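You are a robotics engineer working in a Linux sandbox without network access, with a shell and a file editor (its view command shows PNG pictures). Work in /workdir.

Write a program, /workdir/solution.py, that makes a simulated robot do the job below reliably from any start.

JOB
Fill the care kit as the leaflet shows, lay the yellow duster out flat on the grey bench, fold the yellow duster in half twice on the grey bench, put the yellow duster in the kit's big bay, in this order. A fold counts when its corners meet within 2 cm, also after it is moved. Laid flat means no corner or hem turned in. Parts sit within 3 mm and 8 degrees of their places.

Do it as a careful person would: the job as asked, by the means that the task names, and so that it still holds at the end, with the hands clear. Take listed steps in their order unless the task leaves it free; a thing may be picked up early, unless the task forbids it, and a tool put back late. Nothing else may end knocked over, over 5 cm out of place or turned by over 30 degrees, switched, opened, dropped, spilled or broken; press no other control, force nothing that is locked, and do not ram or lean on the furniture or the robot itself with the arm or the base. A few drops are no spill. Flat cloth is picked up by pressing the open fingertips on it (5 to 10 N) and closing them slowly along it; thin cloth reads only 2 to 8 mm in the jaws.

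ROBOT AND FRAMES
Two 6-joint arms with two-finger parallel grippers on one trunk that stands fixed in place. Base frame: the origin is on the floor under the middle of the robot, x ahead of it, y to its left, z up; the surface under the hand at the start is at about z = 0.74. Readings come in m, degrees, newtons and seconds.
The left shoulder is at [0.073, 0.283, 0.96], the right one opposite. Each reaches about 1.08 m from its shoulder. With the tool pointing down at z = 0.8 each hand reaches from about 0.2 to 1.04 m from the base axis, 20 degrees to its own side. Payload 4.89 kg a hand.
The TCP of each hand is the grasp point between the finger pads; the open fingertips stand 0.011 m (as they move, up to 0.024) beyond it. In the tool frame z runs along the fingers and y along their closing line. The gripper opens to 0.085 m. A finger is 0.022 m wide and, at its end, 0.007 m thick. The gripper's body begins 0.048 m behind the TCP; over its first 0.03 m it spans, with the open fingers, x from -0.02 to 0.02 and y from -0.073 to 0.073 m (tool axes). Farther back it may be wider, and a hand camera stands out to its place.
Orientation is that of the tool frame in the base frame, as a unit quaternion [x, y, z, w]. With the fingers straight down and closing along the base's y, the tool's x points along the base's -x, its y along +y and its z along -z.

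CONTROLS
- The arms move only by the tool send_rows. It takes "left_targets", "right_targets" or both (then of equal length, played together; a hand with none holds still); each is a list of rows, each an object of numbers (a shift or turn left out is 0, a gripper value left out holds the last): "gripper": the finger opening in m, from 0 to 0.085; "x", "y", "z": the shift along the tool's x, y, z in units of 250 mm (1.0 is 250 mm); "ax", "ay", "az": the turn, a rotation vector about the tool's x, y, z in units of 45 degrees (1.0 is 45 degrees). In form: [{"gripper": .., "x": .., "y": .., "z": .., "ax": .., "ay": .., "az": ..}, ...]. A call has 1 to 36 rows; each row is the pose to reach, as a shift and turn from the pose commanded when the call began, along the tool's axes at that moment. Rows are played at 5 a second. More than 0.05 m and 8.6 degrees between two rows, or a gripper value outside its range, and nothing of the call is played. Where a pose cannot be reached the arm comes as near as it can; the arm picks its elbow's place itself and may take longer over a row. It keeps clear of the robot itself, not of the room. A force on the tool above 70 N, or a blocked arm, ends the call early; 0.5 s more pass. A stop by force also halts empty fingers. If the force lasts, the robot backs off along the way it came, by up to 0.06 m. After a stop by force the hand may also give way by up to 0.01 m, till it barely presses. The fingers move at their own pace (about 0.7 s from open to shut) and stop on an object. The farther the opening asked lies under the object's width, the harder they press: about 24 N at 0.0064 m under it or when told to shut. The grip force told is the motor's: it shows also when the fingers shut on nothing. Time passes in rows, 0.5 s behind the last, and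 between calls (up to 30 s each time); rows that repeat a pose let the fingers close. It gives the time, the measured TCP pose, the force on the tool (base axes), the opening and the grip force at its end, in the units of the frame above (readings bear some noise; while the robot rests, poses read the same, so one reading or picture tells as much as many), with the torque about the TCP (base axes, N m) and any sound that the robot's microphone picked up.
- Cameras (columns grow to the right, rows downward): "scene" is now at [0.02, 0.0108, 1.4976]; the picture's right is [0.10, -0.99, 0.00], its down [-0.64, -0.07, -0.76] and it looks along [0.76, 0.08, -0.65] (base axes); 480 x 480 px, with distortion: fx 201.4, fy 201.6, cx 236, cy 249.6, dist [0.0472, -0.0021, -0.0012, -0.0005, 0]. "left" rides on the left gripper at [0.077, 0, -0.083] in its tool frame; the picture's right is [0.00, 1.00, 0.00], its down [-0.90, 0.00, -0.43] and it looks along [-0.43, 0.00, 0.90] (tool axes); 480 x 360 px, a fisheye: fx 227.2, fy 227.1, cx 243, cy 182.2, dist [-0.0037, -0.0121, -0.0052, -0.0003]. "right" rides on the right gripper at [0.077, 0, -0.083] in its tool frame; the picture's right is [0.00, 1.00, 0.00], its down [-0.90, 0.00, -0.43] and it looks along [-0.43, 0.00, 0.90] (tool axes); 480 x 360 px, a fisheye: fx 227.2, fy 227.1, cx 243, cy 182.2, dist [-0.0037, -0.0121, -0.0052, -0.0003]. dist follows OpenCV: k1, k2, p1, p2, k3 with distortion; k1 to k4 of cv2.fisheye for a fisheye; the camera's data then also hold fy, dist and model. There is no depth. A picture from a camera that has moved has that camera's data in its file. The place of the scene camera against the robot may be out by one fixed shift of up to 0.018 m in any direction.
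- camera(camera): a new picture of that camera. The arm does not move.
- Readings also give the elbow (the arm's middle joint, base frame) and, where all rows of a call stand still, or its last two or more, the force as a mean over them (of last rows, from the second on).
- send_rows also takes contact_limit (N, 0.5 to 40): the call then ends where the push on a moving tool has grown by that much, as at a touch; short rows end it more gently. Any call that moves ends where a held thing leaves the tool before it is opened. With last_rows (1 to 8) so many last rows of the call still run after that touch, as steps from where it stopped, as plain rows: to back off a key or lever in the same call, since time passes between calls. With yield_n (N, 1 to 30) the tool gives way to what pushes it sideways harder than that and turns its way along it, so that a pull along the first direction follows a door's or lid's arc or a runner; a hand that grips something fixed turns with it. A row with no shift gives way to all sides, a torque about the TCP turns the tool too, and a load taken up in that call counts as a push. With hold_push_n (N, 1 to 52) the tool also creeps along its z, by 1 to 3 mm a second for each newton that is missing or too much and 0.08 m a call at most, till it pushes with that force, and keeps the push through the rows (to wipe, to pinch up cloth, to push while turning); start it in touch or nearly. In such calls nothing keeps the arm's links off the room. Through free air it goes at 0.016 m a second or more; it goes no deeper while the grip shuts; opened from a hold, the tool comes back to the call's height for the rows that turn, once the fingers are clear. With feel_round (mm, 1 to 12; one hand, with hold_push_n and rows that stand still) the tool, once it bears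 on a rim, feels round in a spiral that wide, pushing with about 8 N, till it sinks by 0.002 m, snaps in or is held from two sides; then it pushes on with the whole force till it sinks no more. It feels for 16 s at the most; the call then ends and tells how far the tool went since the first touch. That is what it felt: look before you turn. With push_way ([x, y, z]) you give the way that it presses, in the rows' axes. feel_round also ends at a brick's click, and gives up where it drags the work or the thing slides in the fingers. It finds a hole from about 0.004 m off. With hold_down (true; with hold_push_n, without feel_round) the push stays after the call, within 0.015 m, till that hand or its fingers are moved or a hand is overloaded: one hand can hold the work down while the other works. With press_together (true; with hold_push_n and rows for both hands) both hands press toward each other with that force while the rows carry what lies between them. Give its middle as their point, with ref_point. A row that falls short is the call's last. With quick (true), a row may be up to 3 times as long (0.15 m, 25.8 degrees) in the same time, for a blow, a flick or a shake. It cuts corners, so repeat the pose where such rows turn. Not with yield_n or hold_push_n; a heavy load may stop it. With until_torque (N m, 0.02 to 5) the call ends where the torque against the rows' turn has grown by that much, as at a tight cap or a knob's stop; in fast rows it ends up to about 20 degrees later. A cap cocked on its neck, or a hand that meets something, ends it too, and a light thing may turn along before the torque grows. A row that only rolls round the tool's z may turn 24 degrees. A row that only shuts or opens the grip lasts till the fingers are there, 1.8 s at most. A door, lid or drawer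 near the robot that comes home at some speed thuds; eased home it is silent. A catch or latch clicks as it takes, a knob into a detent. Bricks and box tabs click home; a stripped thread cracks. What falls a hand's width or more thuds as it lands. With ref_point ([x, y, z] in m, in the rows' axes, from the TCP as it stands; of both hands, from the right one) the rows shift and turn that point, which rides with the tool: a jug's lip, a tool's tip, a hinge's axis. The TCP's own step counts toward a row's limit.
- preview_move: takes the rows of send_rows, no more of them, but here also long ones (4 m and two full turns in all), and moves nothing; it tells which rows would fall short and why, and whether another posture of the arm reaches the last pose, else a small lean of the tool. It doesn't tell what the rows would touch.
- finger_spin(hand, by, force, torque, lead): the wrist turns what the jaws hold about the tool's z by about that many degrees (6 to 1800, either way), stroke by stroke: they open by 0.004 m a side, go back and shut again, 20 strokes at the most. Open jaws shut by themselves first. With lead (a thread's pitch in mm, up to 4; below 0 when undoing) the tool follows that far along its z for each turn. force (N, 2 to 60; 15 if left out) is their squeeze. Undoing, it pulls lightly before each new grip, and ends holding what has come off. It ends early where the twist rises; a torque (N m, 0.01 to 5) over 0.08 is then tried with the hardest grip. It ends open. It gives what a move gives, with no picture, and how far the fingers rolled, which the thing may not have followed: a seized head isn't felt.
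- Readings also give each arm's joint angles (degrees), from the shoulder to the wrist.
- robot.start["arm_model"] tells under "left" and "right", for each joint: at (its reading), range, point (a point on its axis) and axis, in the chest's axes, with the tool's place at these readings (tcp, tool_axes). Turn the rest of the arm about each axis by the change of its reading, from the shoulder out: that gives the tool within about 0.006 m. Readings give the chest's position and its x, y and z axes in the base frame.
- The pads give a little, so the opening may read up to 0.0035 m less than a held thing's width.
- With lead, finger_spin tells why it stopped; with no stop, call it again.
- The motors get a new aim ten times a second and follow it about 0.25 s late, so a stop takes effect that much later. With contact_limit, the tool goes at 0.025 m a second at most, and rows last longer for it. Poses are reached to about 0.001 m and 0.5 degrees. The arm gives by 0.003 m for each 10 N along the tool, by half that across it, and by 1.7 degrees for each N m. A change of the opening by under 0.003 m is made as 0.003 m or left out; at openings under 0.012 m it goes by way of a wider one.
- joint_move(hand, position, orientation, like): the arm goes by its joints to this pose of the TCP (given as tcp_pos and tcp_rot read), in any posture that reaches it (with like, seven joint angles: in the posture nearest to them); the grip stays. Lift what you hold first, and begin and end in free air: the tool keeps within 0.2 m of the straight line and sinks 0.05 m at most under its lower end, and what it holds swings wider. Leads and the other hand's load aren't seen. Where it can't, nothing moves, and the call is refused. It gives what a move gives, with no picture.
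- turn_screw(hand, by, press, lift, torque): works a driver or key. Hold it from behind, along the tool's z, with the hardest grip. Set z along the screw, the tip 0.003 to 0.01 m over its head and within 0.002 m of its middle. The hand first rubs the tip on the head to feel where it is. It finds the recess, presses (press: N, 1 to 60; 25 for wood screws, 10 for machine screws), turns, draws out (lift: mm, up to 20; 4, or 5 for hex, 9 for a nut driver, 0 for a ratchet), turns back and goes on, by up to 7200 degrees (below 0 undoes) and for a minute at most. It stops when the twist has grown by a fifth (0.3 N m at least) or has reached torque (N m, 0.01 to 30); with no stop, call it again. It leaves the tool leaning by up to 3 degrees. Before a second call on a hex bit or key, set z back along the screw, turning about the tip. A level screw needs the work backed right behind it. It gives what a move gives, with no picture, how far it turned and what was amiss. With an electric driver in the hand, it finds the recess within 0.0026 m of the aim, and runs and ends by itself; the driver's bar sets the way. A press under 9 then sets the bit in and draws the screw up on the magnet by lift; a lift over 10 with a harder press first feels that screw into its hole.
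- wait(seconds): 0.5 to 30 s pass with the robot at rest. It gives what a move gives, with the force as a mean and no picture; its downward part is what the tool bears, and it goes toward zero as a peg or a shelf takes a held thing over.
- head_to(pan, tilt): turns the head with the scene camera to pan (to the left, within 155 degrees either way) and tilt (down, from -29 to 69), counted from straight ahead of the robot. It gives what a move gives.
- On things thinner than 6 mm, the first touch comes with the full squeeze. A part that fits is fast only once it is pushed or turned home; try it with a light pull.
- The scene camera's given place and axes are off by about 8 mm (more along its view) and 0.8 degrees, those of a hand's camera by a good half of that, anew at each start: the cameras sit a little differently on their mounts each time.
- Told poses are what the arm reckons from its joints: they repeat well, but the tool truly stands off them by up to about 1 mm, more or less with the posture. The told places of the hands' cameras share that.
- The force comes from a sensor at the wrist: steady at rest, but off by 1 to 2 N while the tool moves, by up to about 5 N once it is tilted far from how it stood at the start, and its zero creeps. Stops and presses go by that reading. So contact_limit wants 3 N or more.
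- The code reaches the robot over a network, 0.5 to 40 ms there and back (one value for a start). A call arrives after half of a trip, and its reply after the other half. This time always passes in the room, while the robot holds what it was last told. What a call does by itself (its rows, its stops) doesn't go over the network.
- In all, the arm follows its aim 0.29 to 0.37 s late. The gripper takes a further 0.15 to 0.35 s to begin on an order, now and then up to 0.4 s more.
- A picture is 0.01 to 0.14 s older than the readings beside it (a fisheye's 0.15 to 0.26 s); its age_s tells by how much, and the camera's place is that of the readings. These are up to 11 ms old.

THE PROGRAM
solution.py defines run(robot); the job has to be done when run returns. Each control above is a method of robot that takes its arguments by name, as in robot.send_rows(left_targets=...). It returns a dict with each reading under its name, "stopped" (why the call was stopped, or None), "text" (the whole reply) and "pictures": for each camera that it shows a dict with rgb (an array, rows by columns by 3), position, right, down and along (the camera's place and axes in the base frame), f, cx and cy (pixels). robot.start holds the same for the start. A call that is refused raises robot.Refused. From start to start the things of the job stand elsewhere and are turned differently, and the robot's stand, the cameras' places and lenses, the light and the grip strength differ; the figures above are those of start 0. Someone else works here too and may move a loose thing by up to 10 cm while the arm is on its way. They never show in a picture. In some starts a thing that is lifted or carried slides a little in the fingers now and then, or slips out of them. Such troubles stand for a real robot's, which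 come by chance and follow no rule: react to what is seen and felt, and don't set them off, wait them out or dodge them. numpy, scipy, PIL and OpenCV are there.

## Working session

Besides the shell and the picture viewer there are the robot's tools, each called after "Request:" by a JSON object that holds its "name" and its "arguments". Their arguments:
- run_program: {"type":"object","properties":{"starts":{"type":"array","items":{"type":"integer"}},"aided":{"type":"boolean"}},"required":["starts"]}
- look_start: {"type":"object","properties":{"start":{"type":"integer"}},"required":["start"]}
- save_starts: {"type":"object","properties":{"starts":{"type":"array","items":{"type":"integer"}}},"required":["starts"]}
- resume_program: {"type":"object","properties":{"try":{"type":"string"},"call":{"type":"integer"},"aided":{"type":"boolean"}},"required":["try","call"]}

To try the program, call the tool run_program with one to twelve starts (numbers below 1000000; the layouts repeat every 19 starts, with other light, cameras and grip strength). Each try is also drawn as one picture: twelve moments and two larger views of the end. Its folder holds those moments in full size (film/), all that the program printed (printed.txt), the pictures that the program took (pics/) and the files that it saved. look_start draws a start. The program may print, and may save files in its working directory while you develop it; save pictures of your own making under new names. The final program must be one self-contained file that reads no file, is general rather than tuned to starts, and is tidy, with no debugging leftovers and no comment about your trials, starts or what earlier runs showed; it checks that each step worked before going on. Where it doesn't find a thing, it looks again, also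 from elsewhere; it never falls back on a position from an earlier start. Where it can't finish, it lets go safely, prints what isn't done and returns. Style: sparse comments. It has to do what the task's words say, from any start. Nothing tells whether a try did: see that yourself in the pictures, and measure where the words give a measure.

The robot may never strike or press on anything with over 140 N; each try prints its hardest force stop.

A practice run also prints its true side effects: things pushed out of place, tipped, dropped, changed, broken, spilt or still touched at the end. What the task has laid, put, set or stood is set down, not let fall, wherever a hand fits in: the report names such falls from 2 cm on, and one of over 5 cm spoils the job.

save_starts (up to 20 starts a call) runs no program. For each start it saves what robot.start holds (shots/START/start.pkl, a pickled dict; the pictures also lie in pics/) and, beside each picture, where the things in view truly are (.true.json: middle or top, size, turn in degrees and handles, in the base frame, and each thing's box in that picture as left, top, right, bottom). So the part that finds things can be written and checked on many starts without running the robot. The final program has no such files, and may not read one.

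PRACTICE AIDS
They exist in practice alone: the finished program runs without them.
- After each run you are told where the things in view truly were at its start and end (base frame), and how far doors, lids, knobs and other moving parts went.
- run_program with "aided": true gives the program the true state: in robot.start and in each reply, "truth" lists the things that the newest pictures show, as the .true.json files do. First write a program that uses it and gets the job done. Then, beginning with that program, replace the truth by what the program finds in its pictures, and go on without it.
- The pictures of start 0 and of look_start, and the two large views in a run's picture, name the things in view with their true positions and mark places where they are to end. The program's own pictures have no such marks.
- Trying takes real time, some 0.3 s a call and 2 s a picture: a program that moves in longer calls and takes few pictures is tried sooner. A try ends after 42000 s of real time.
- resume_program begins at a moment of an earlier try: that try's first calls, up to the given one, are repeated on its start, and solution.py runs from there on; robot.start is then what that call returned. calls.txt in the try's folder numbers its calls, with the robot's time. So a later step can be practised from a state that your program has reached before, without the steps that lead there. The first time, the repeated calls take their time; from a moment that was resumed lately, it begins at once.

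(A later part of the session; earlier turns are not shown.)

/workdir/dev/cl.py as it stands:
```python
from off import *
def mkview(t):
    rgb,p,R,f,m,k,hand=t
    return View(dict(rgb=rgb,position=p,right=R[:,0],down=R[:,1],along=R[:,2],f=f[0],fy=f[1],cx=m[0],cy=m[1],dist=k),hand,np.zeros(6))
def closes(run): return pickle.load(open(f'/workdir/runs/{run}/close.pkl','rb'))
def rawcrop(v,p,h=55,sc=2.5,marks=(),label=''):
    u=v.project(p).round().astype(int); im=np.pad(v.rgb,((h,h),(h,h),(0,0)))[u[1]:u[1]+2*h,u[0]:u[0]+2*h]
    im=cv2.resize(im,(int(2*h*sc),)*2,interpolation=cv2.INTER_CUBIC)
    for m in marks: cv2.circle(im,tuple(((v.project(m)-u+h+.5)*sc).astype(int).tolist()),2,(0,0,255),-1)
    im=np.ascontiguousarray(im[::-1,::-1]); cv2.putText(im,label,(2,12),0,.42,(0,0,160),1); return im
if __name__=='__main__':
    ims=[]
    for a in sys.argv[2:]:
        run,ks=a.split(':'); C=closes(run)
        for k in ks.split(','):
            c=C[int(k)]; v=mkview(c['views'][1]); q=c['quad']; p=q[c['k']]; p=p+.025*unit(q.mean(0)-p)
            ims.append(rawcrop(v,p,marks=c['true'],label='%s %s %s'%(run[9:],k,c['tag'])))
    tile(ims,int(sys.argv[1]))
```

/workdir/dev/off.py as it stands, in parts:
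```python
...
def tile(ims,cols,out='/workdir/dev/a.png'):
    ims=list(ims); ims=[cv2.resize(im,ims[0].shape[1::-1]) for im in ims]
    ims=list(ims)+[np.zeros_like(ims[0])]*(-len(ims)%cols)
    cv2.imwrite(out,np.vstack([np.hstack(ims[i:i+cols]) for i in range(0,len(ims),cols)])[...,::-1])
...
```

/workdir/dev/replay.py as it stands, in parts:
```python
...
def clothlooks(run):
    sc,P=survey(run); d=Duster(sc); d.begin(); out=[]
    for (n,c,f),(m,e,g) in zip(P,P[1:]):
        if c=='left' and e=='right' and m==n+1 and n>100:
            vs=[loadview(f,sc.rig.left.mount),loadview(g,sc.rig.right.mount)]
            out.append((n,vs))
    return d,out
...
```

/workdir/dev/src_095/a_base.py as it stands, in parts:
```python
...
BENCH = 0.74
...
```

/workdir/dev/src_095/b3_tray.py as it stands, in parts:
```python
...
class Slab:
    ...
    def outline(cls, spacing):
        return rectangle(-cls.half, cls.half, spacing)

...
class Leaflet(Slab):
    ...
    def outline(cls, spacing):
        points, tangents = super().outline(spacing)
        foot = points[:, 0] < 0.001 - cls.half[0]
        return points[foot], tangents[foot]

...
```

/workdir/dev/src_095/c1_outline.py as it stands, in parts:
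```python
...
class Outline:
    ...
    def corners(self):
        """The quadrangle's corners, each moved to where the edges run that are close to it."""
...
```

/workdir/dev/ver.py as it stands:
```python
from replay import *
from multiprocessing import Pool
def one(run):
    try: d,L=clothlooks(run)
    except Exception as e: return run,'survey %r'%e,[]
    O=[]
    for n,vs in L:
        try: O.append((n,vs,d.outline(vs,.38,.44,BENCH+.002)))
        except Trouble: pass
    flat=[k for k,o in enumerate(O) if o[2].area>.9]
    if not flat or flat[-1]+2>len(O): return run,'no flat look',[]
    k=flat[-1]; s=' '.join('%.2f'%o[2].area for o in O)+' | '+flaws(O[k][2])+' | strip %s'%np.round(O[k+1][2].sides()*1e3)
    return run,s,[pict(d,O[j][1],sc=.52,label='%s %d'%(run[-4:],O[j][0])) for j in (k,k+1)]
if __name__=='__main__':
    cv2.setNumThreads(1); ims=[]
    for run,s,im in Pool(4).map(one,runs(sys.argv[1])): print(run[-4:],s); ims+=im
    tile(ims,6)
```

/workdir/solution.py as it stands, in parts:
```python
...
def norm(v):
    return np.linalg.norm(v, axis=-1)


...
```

```bash
cd /workdir; cmp solution.py runs/096_start1059/solution.py && cmp solution.py runs/095_start1036/solution.py && echo "same file as ran"; grep -nE "open\(|pickle|imwrite|truth|^import|^from|sys\." solution.py; grep -n "#" solution.py | grep -v -- "-----"; grep -c "held thing left" runs/09[56]_*/printed.txt | grep -v ":0"; grep -h "duster:\|fell short" runs/09[56]_*/printed.txt | sort | uniq -c
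python3 - <<'E'
import numpy as np
# reported true end places (mm): green, red, bottle, cream, orange, brown, black, brush | the duster's own corners
D={
1036:("628 411 626 333 625 255 689 429 688 382 688 337 687 294 687 241","412 258 752 421 255 752 420 259 748 422 257 749"),
1037:("728 359 727 282 725 204 789 377 789 332 788 286 787 242 787 190","536 361 747 525 361 751 522 363 749 534 362 749"),
1038:("827 513 827 435 828 356 888 531 889 486 888 441 888 396 889 344","624 364 752 620 364 751 620 358 747 626 361 753"),
1039:("730 411 727 332 724 254 790 427 790 383 788 337 787 292 785 240","516 268 750 524 263 749 523 263 747 526 264 752"),
1040:("726 413 726 336 726 258 787 432 787 387 788 342 787 296 788 244","521 253 749 522 253 747 525 260 751 523 265 751"),
1041:("677 512 678 433 677 355 739 529 738 484 738 439 738 394 738 342","464 360 749 464 364 751 471 362 752 467 361 747"),
1042:("678 310 677 232 676 155 739 328 739 282 738 237 737 193 737 140","488 318 756 477 311 747 476 312 750 475 310 751"),
1043:("781 315 780 238 779 160 843 333 842 288 841 243 841 198 840 146","574 314 751 578 314 754 564 314 747 565 316 751"),
1045:("778 512 778 434 777 355 840 529 839 483 839 439 838 393 838 342","568 358 748 573 359 747 573 361 754 568 367 754"),
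1046:("777 513 777 435 778 357 839 531 838 487 838 441 838 397 838 344","567 365 750 575 361 748 573 363 747 576 363 753"),
1047:("674 415 675 337 675 259 735 433 734 388 735 344 735 298 736 246","461 258 747 460 257 749 461 262 750 467 260 752"),
1048:("779 463 779 386 778 308 841 481 840 436 839 391 839 346 839 295","571 314 748 572 321 751 579 317 754 572 313 747"),
1049:("675 412 674 334 673 256 736 430 735 385 735 340 734 295 733 243","466 270 750 467 263 751 478 258 747 478 258 749"),
1050:("630 464 628 386 627 308 690 481 690 435 689 390 688 345 688 294","418 311 747 422 308 751 423 318 753 427 316 753"),
1051:("829 361 828 282 827 205 889 379 889 333 889 289 888 244 888 192","638 364 747 623 362 755 623 361 747 636 364 749"),
1052:("634 366 632 289 630 211 696 383 695 338 694 294 692 248 691 196","428 371 749 429 364 750 429 366 752 426 372 747"),
1053:("727 414 727 336 727 257 788 431 787 386 787 341 787 296 788 244","527 258 747 526 255 755 525 254 753 528 260 750"),
1054:("729 363 728 286 727 208 791 381 790 335 789 290 789 245 788 194","530 362 748 527 368 756 518 368 752 529 364 751"),
1055:("627 414 628 336 628 258 689 432 688 388 688 342 688 296 688 245","415 258 747 414 256 749 418 259 750 419 261 754"),
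1056:("731 361 728 282 726 205 792 378 791 332 790 287 789 243 787 190","527 364 747 539 364 755 525 363 752 529 365 749"),
1057:("829 514 829 437 828 359 889 533 890 488 890 442 889 398 889 346","622 361 747 630 361 752 626 361 750 625 359 748"),
1058:("731 413 729 337 727 258 792 431 791 386 790 340 789 296 788 244","518 269 750 525 264 748 514 276 748 522 268 749"),
1059:("729 413 727 335 724 257 790 429 789 384 788 339 786 294 784 242","512 274 759 516 267 758 516 267 751 521 272 758")}
H=np.array([72+78j,72,72-78j,133+96j,133+51j,133+6j,133-39j,133-91j]); H=H-H.mean()
for s,(p,c) in D.items():
    p=np.array(p.split(),float).reshape(-1,2)@[1,1j]; p=p-p.mean(); r=np.exp(1j*np.angle((p*H.conj()).sum()))
    c=np.array(c.split(),float).reshape(4,3)
    print(s,'worst part %.1f mm, corners %.1f mm'%(abs(p-r*H).max(),np.linalg.norm(c[:,None]-c,axis=-1).max()))
E
cd dev; python3 ver.py 096
```

```text
same file as ran
2:import functools
3:import itertools
5:import cv2
6:import numpy as np
7:from scipy.ndimage import gaussian_filter1d, minimum_filter1d
8:from scipy.spatial.transform import Rotation
91:# From shade to glare: the logarithms of brightness, red over green and green over blue, against the bench's grey.
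486:# Rings from foot to top: height and radius in mm, and the colour from there upward.
676:# The leaflet's order; each place from the tray's middle, and the radius of the ring or rim around it.
1000:# The width that the jaws meet, and the heights on the part where its fingertips end from above and cross it aslant.
1401:# The hands' way in the first fold: aside, height, lean. The lean keeps the upper half from overshooting the lower one.
1405:# The near fingertip's way round the overhanging edge: ahead of the bench's edge, above its top, opening, dip.
1406:# It lifts the drooping layers straight before it slides in under them.
1426:    # Seen aslant, the layers' height makes them look farther apart.
1517:        # A corner that gets between the jaws stays bent.
1537:                # Always the right-hand hem: each comes in its turn, and none is creased over and over.
1829:            # Fingers pressed into a bundle can get caught in it.
runs/095_start1042/printed.txt:2
runs/095_start1043/printed.txt:2
runs/095_start1044/printed.txt:1
runs/095_start1046/printed.txt:3
runs/096_start1049/printed.txt:2
runs/096_start1051/printed.txt:2
runs/096_start1052/printed.txt:1
runs/096_start1054/printed.txt:3
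runs/096_start1056/printed.txt:1
runs/096_start1058/printed.txt:2
      1 duster: its corners do not meet
      1 duster: its edges do not meet
      4 duster: the fingers did not get hold of it
      1 duster: the left hand fell short
      1 duster: the right hand fell short
      1 green tin: the right hand fell short
1036 worst part 1.1 mm, corners 10.5 mm
1037 worst part 0.8 mm, corners 14.3 mm
1038 worst part 0.8 mm, corners 9.0 mm
1039 worst part 1.2 mm, corners 11.0 mm
1040 worst part 0.9 mm, corners 12.7 mm
1041 worst part 0.9 mm, corners 7.9 mm
1042 worst part 0.7 mm, corners 16.1 mm
1043 worst part 0.8 mm, corners 15.7 mm
1045 worst part 0.8 mm, corners 11.7 mm
1046 worst part 0.9 mm, corners 9.7 mm
1047 worst part 1.0 mm, corners 8.2 mm
1048 worst part 0.9 mm, corners 10.7 mm
1049 worst part 0.7 mm, corners 17.2 mm
1050 worst part 0.8 mm, corners 11.9 mm
1051 worst part 1.0 mm, corners 17.1 mm
1052 worst part 1.0 mm, corners 9.1 mm
1053 worst part 0.8 mm, corners 8.6 mm
1054 worst part 0.7 mm, corners 14.0 mm
1055 worst part 1.1 mm, corners 8.7 mm
1056 worst part 1.1 mm, corners 14.4 mm
1057 worst part 0.9 mm, corners 9.4 mm
1058 worst part 1.1 mm, corners 16.3 mm
1059 worst part 0.6 mm, corners 11.4 mm
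1048 0.19 0.53 0.74 1.03 0.53 0.26 0.27 0.27 0.26 | area 1.03 whole 1 sides [317. 316. 317. 319.] dent 3.0 blunt 3.0 bent 4.1 flat 1 | strip [162. 321. 159. 324.]
1049 0.18 0.43 0.70 1.02 0.52 0.26 0.27 0.26 0.27 | area 1.02 whole 1 sides [318. 314. 316. 316.] dent 3.0 blunt 4.3 bent 7.5 flat 1 | strip [159. 324. 161. 320.]
1050 0.19 0.24 0.51 0.91 1.03 0.51 0.27 0.26 0.26 0.26 0.37 0.88 0.92 1.02 1.02 1.04 0.53 0.28 0.27 0.27 0.27 | area 1.04 whole 1 sides [321. 316. 318. 320.] dent 2.9 blunt 3.9 bent 4.8 flat 1 | strip [161. 322. 161. 323.]
1051 0.19 0.66 0.80 0.99 1.03 0.52 0.26 0.27 0.26 0.26 | area 1.03 whole 1 sides [318. 317. 319. 318.] dent 4.0 blunt 4.5 bent 4.9 flat 1 | strip [158. 321. 162. 319.]
1052 0.22 0.54 0.82 1.01 0.91 0.88 1.01 1.00 0.51 0.27 0.26 0.26 0.26 | area 1.00 whole 1 sides [312. 312. 307. 316.] dent 2.2 blunt 3.7 bent 7.6 flat 1 | strip [162. 316. 156. 319.]
1053 0.18 0.38 0.83 0.87 1.02 0.52 0.26 0.26 0.26 0.27 | area 1.02 whole 1 sides [313. 319. 317. 313.] dent 3.2 blunt 4.1 bent 7.3 flat 1 | strip [160. 320. 161. 318.]
1054 0.16 0.26 0.26 0.52 0.91 1.02 1.02 1.02 0.52 0.27 0.27 0.26 0.26 | area 1.02 whole 1 sides [316. 314. 317. 317.] dent 4.0 blunt 5.9 bent 6.2 flat 1 | strip [159. 322. 159. 318.]
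1055 0.21 0.43 0.47 0.72 1.01 1.02 0.99 1.02 0.52 0.27 0.25 0.25 0.25 | area 1.02 whole 1 sides [316. 315. 316. 318.] dent 3.6 blunt 4.3 bent 6.0 flat 1 | strip [161. 316. 159. 324.]
1056 0.17 0.18 0.31 0.56 0.86 1.02 0.52 0.27 0.26 0.26 0.26 | area 1.02 whole 1 sides [317. 310. 317. 317.] dent 3.3 blunt 4.1 bent 5.7 flat 1 | strip [159. 323. 160. 317.]
1057 0.18 0.29 0.28 0.47 0.99 1.02 0.52 0.52 0.48 0.75 0.86 0.91 0.87 0.92 1.02 0.52 0.25 0.27 0.26 0.27 | area 1.02 whole 1 sides [318. 312. 315. 317.] dent 4.0 blunt 4.2 bent 6.4 flat 1 | strip [162. 320. 157. 323.]
1058 0.17 0.28 0.74 1.01 0.53 0.28 0.26 0.26 0.26 | area 1.01 whole 1 sides [313. 319. 317. 307.] dent 4.1 blunt 4.5 bent 6.3 flat 1 | strip [163. 323. 160. 325.]
1059 0.19 0.46 0.49 0.58 0.55 0.45 0.27 0.28 0.54 1.00 0.96 1.02 1.02 1.03 0.53 0.27 0.26 0.26 0.26 | area 1.03 whole 1 sides [316. 318. 313. 318.] dent 4.0 blunt 9.1 bent 10.2 flat 0 | strip [161. 322. 161. 321.]
```

View /workdir/dev/a.png

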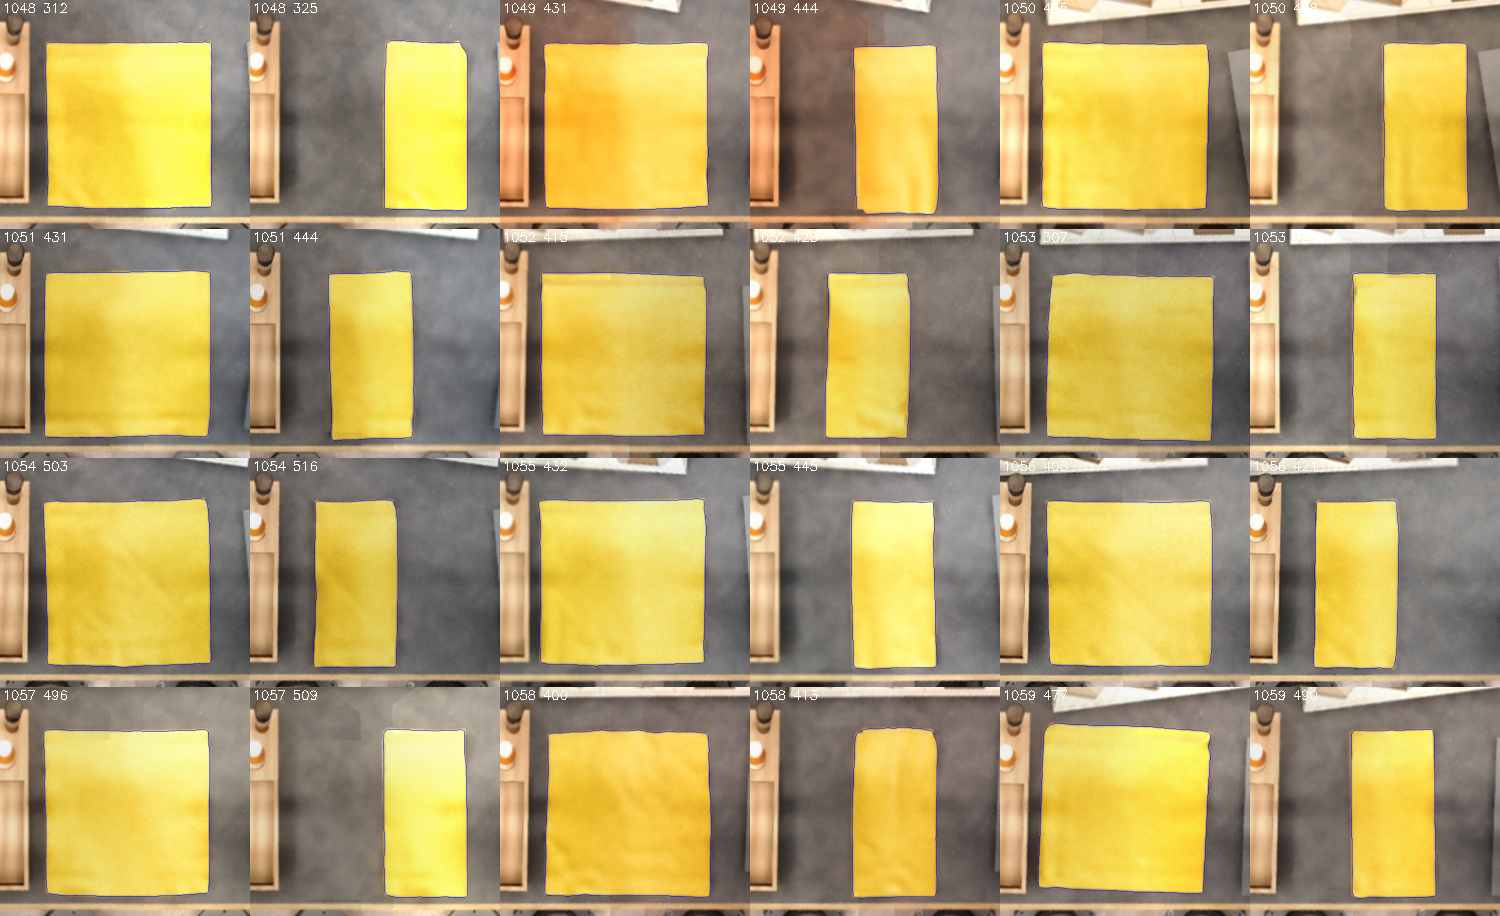

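View /workdir/runs/096_start1059/film.png

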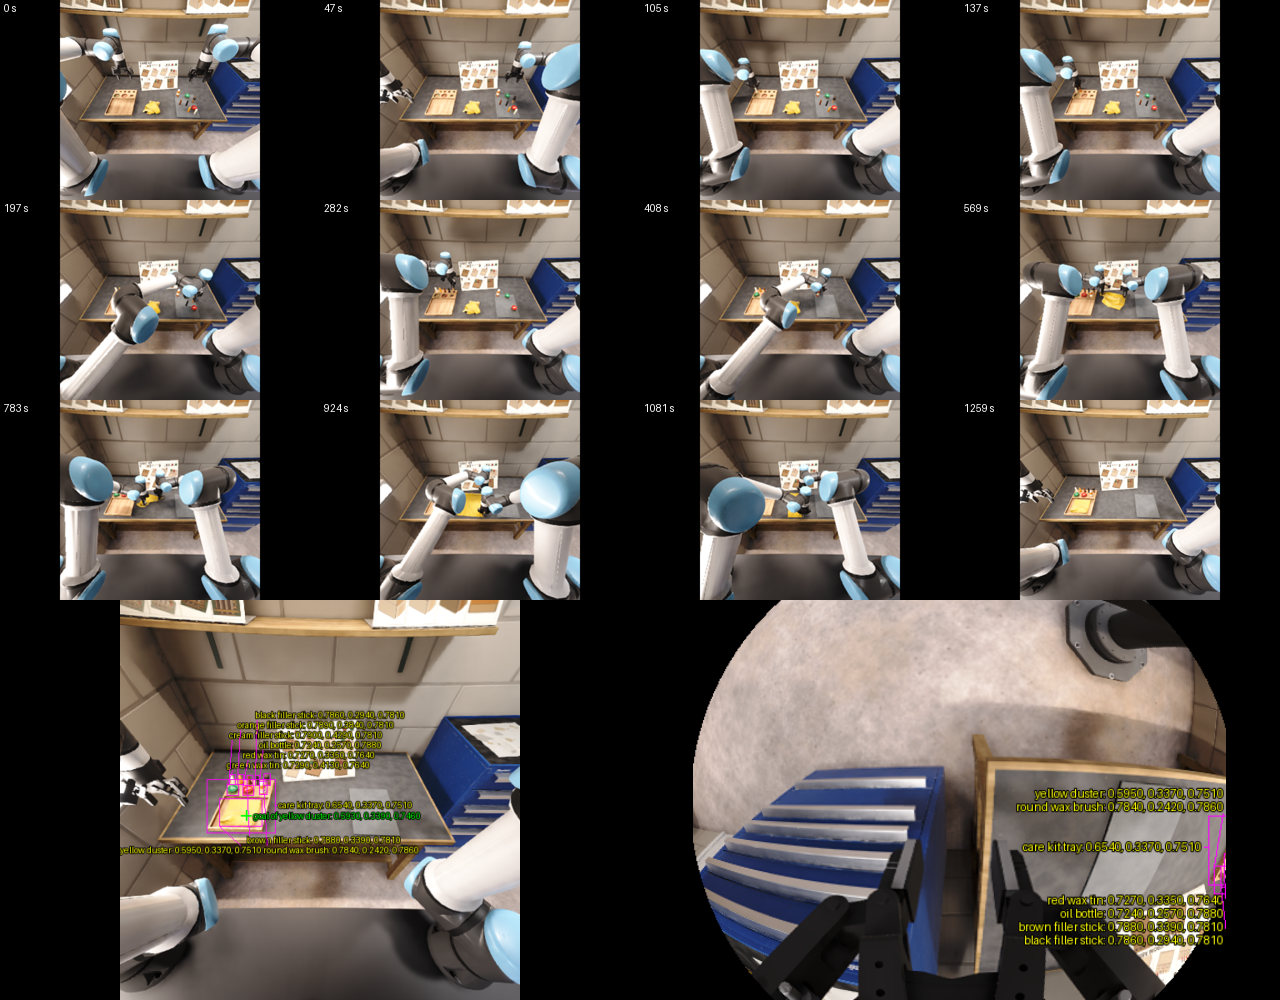

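```bash
cd /workdir/dev; python3 - <<'E'
from replay import *
from cl import rawcrop
d,L=clothlooks('096_start1059'); vs=dict(L)[477]; o=d.outline(vs,.38,.44,BENCH+.002); C=o.corners()
b=norm(o.points-C[:,None]).min(1)*1e3; print(b.round(1))
tile([rawcrop(v,c,h=32,sc=5,label='corner %d cam %d blunt %.0f'%(k,j,b[k])) for j,v in enumerate(vs) for k,c in enumerate(C)],4)
E
```

```text
[3.  3.2 3.5 9.1]
```

View /workdir/dev/a.png

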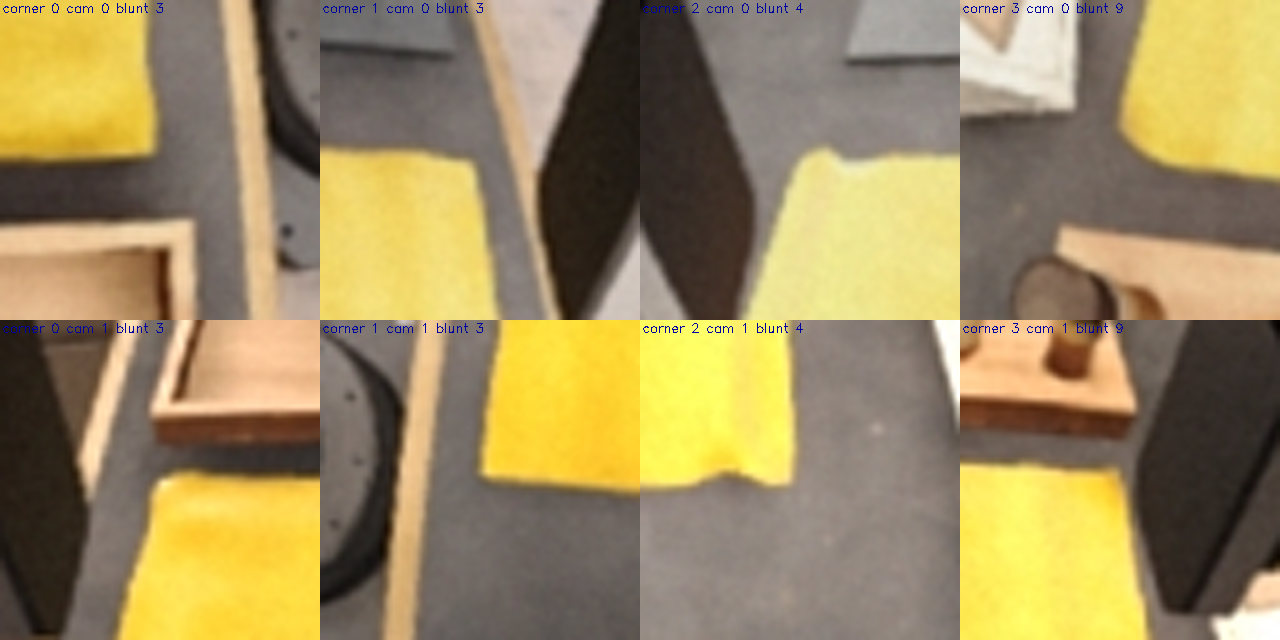

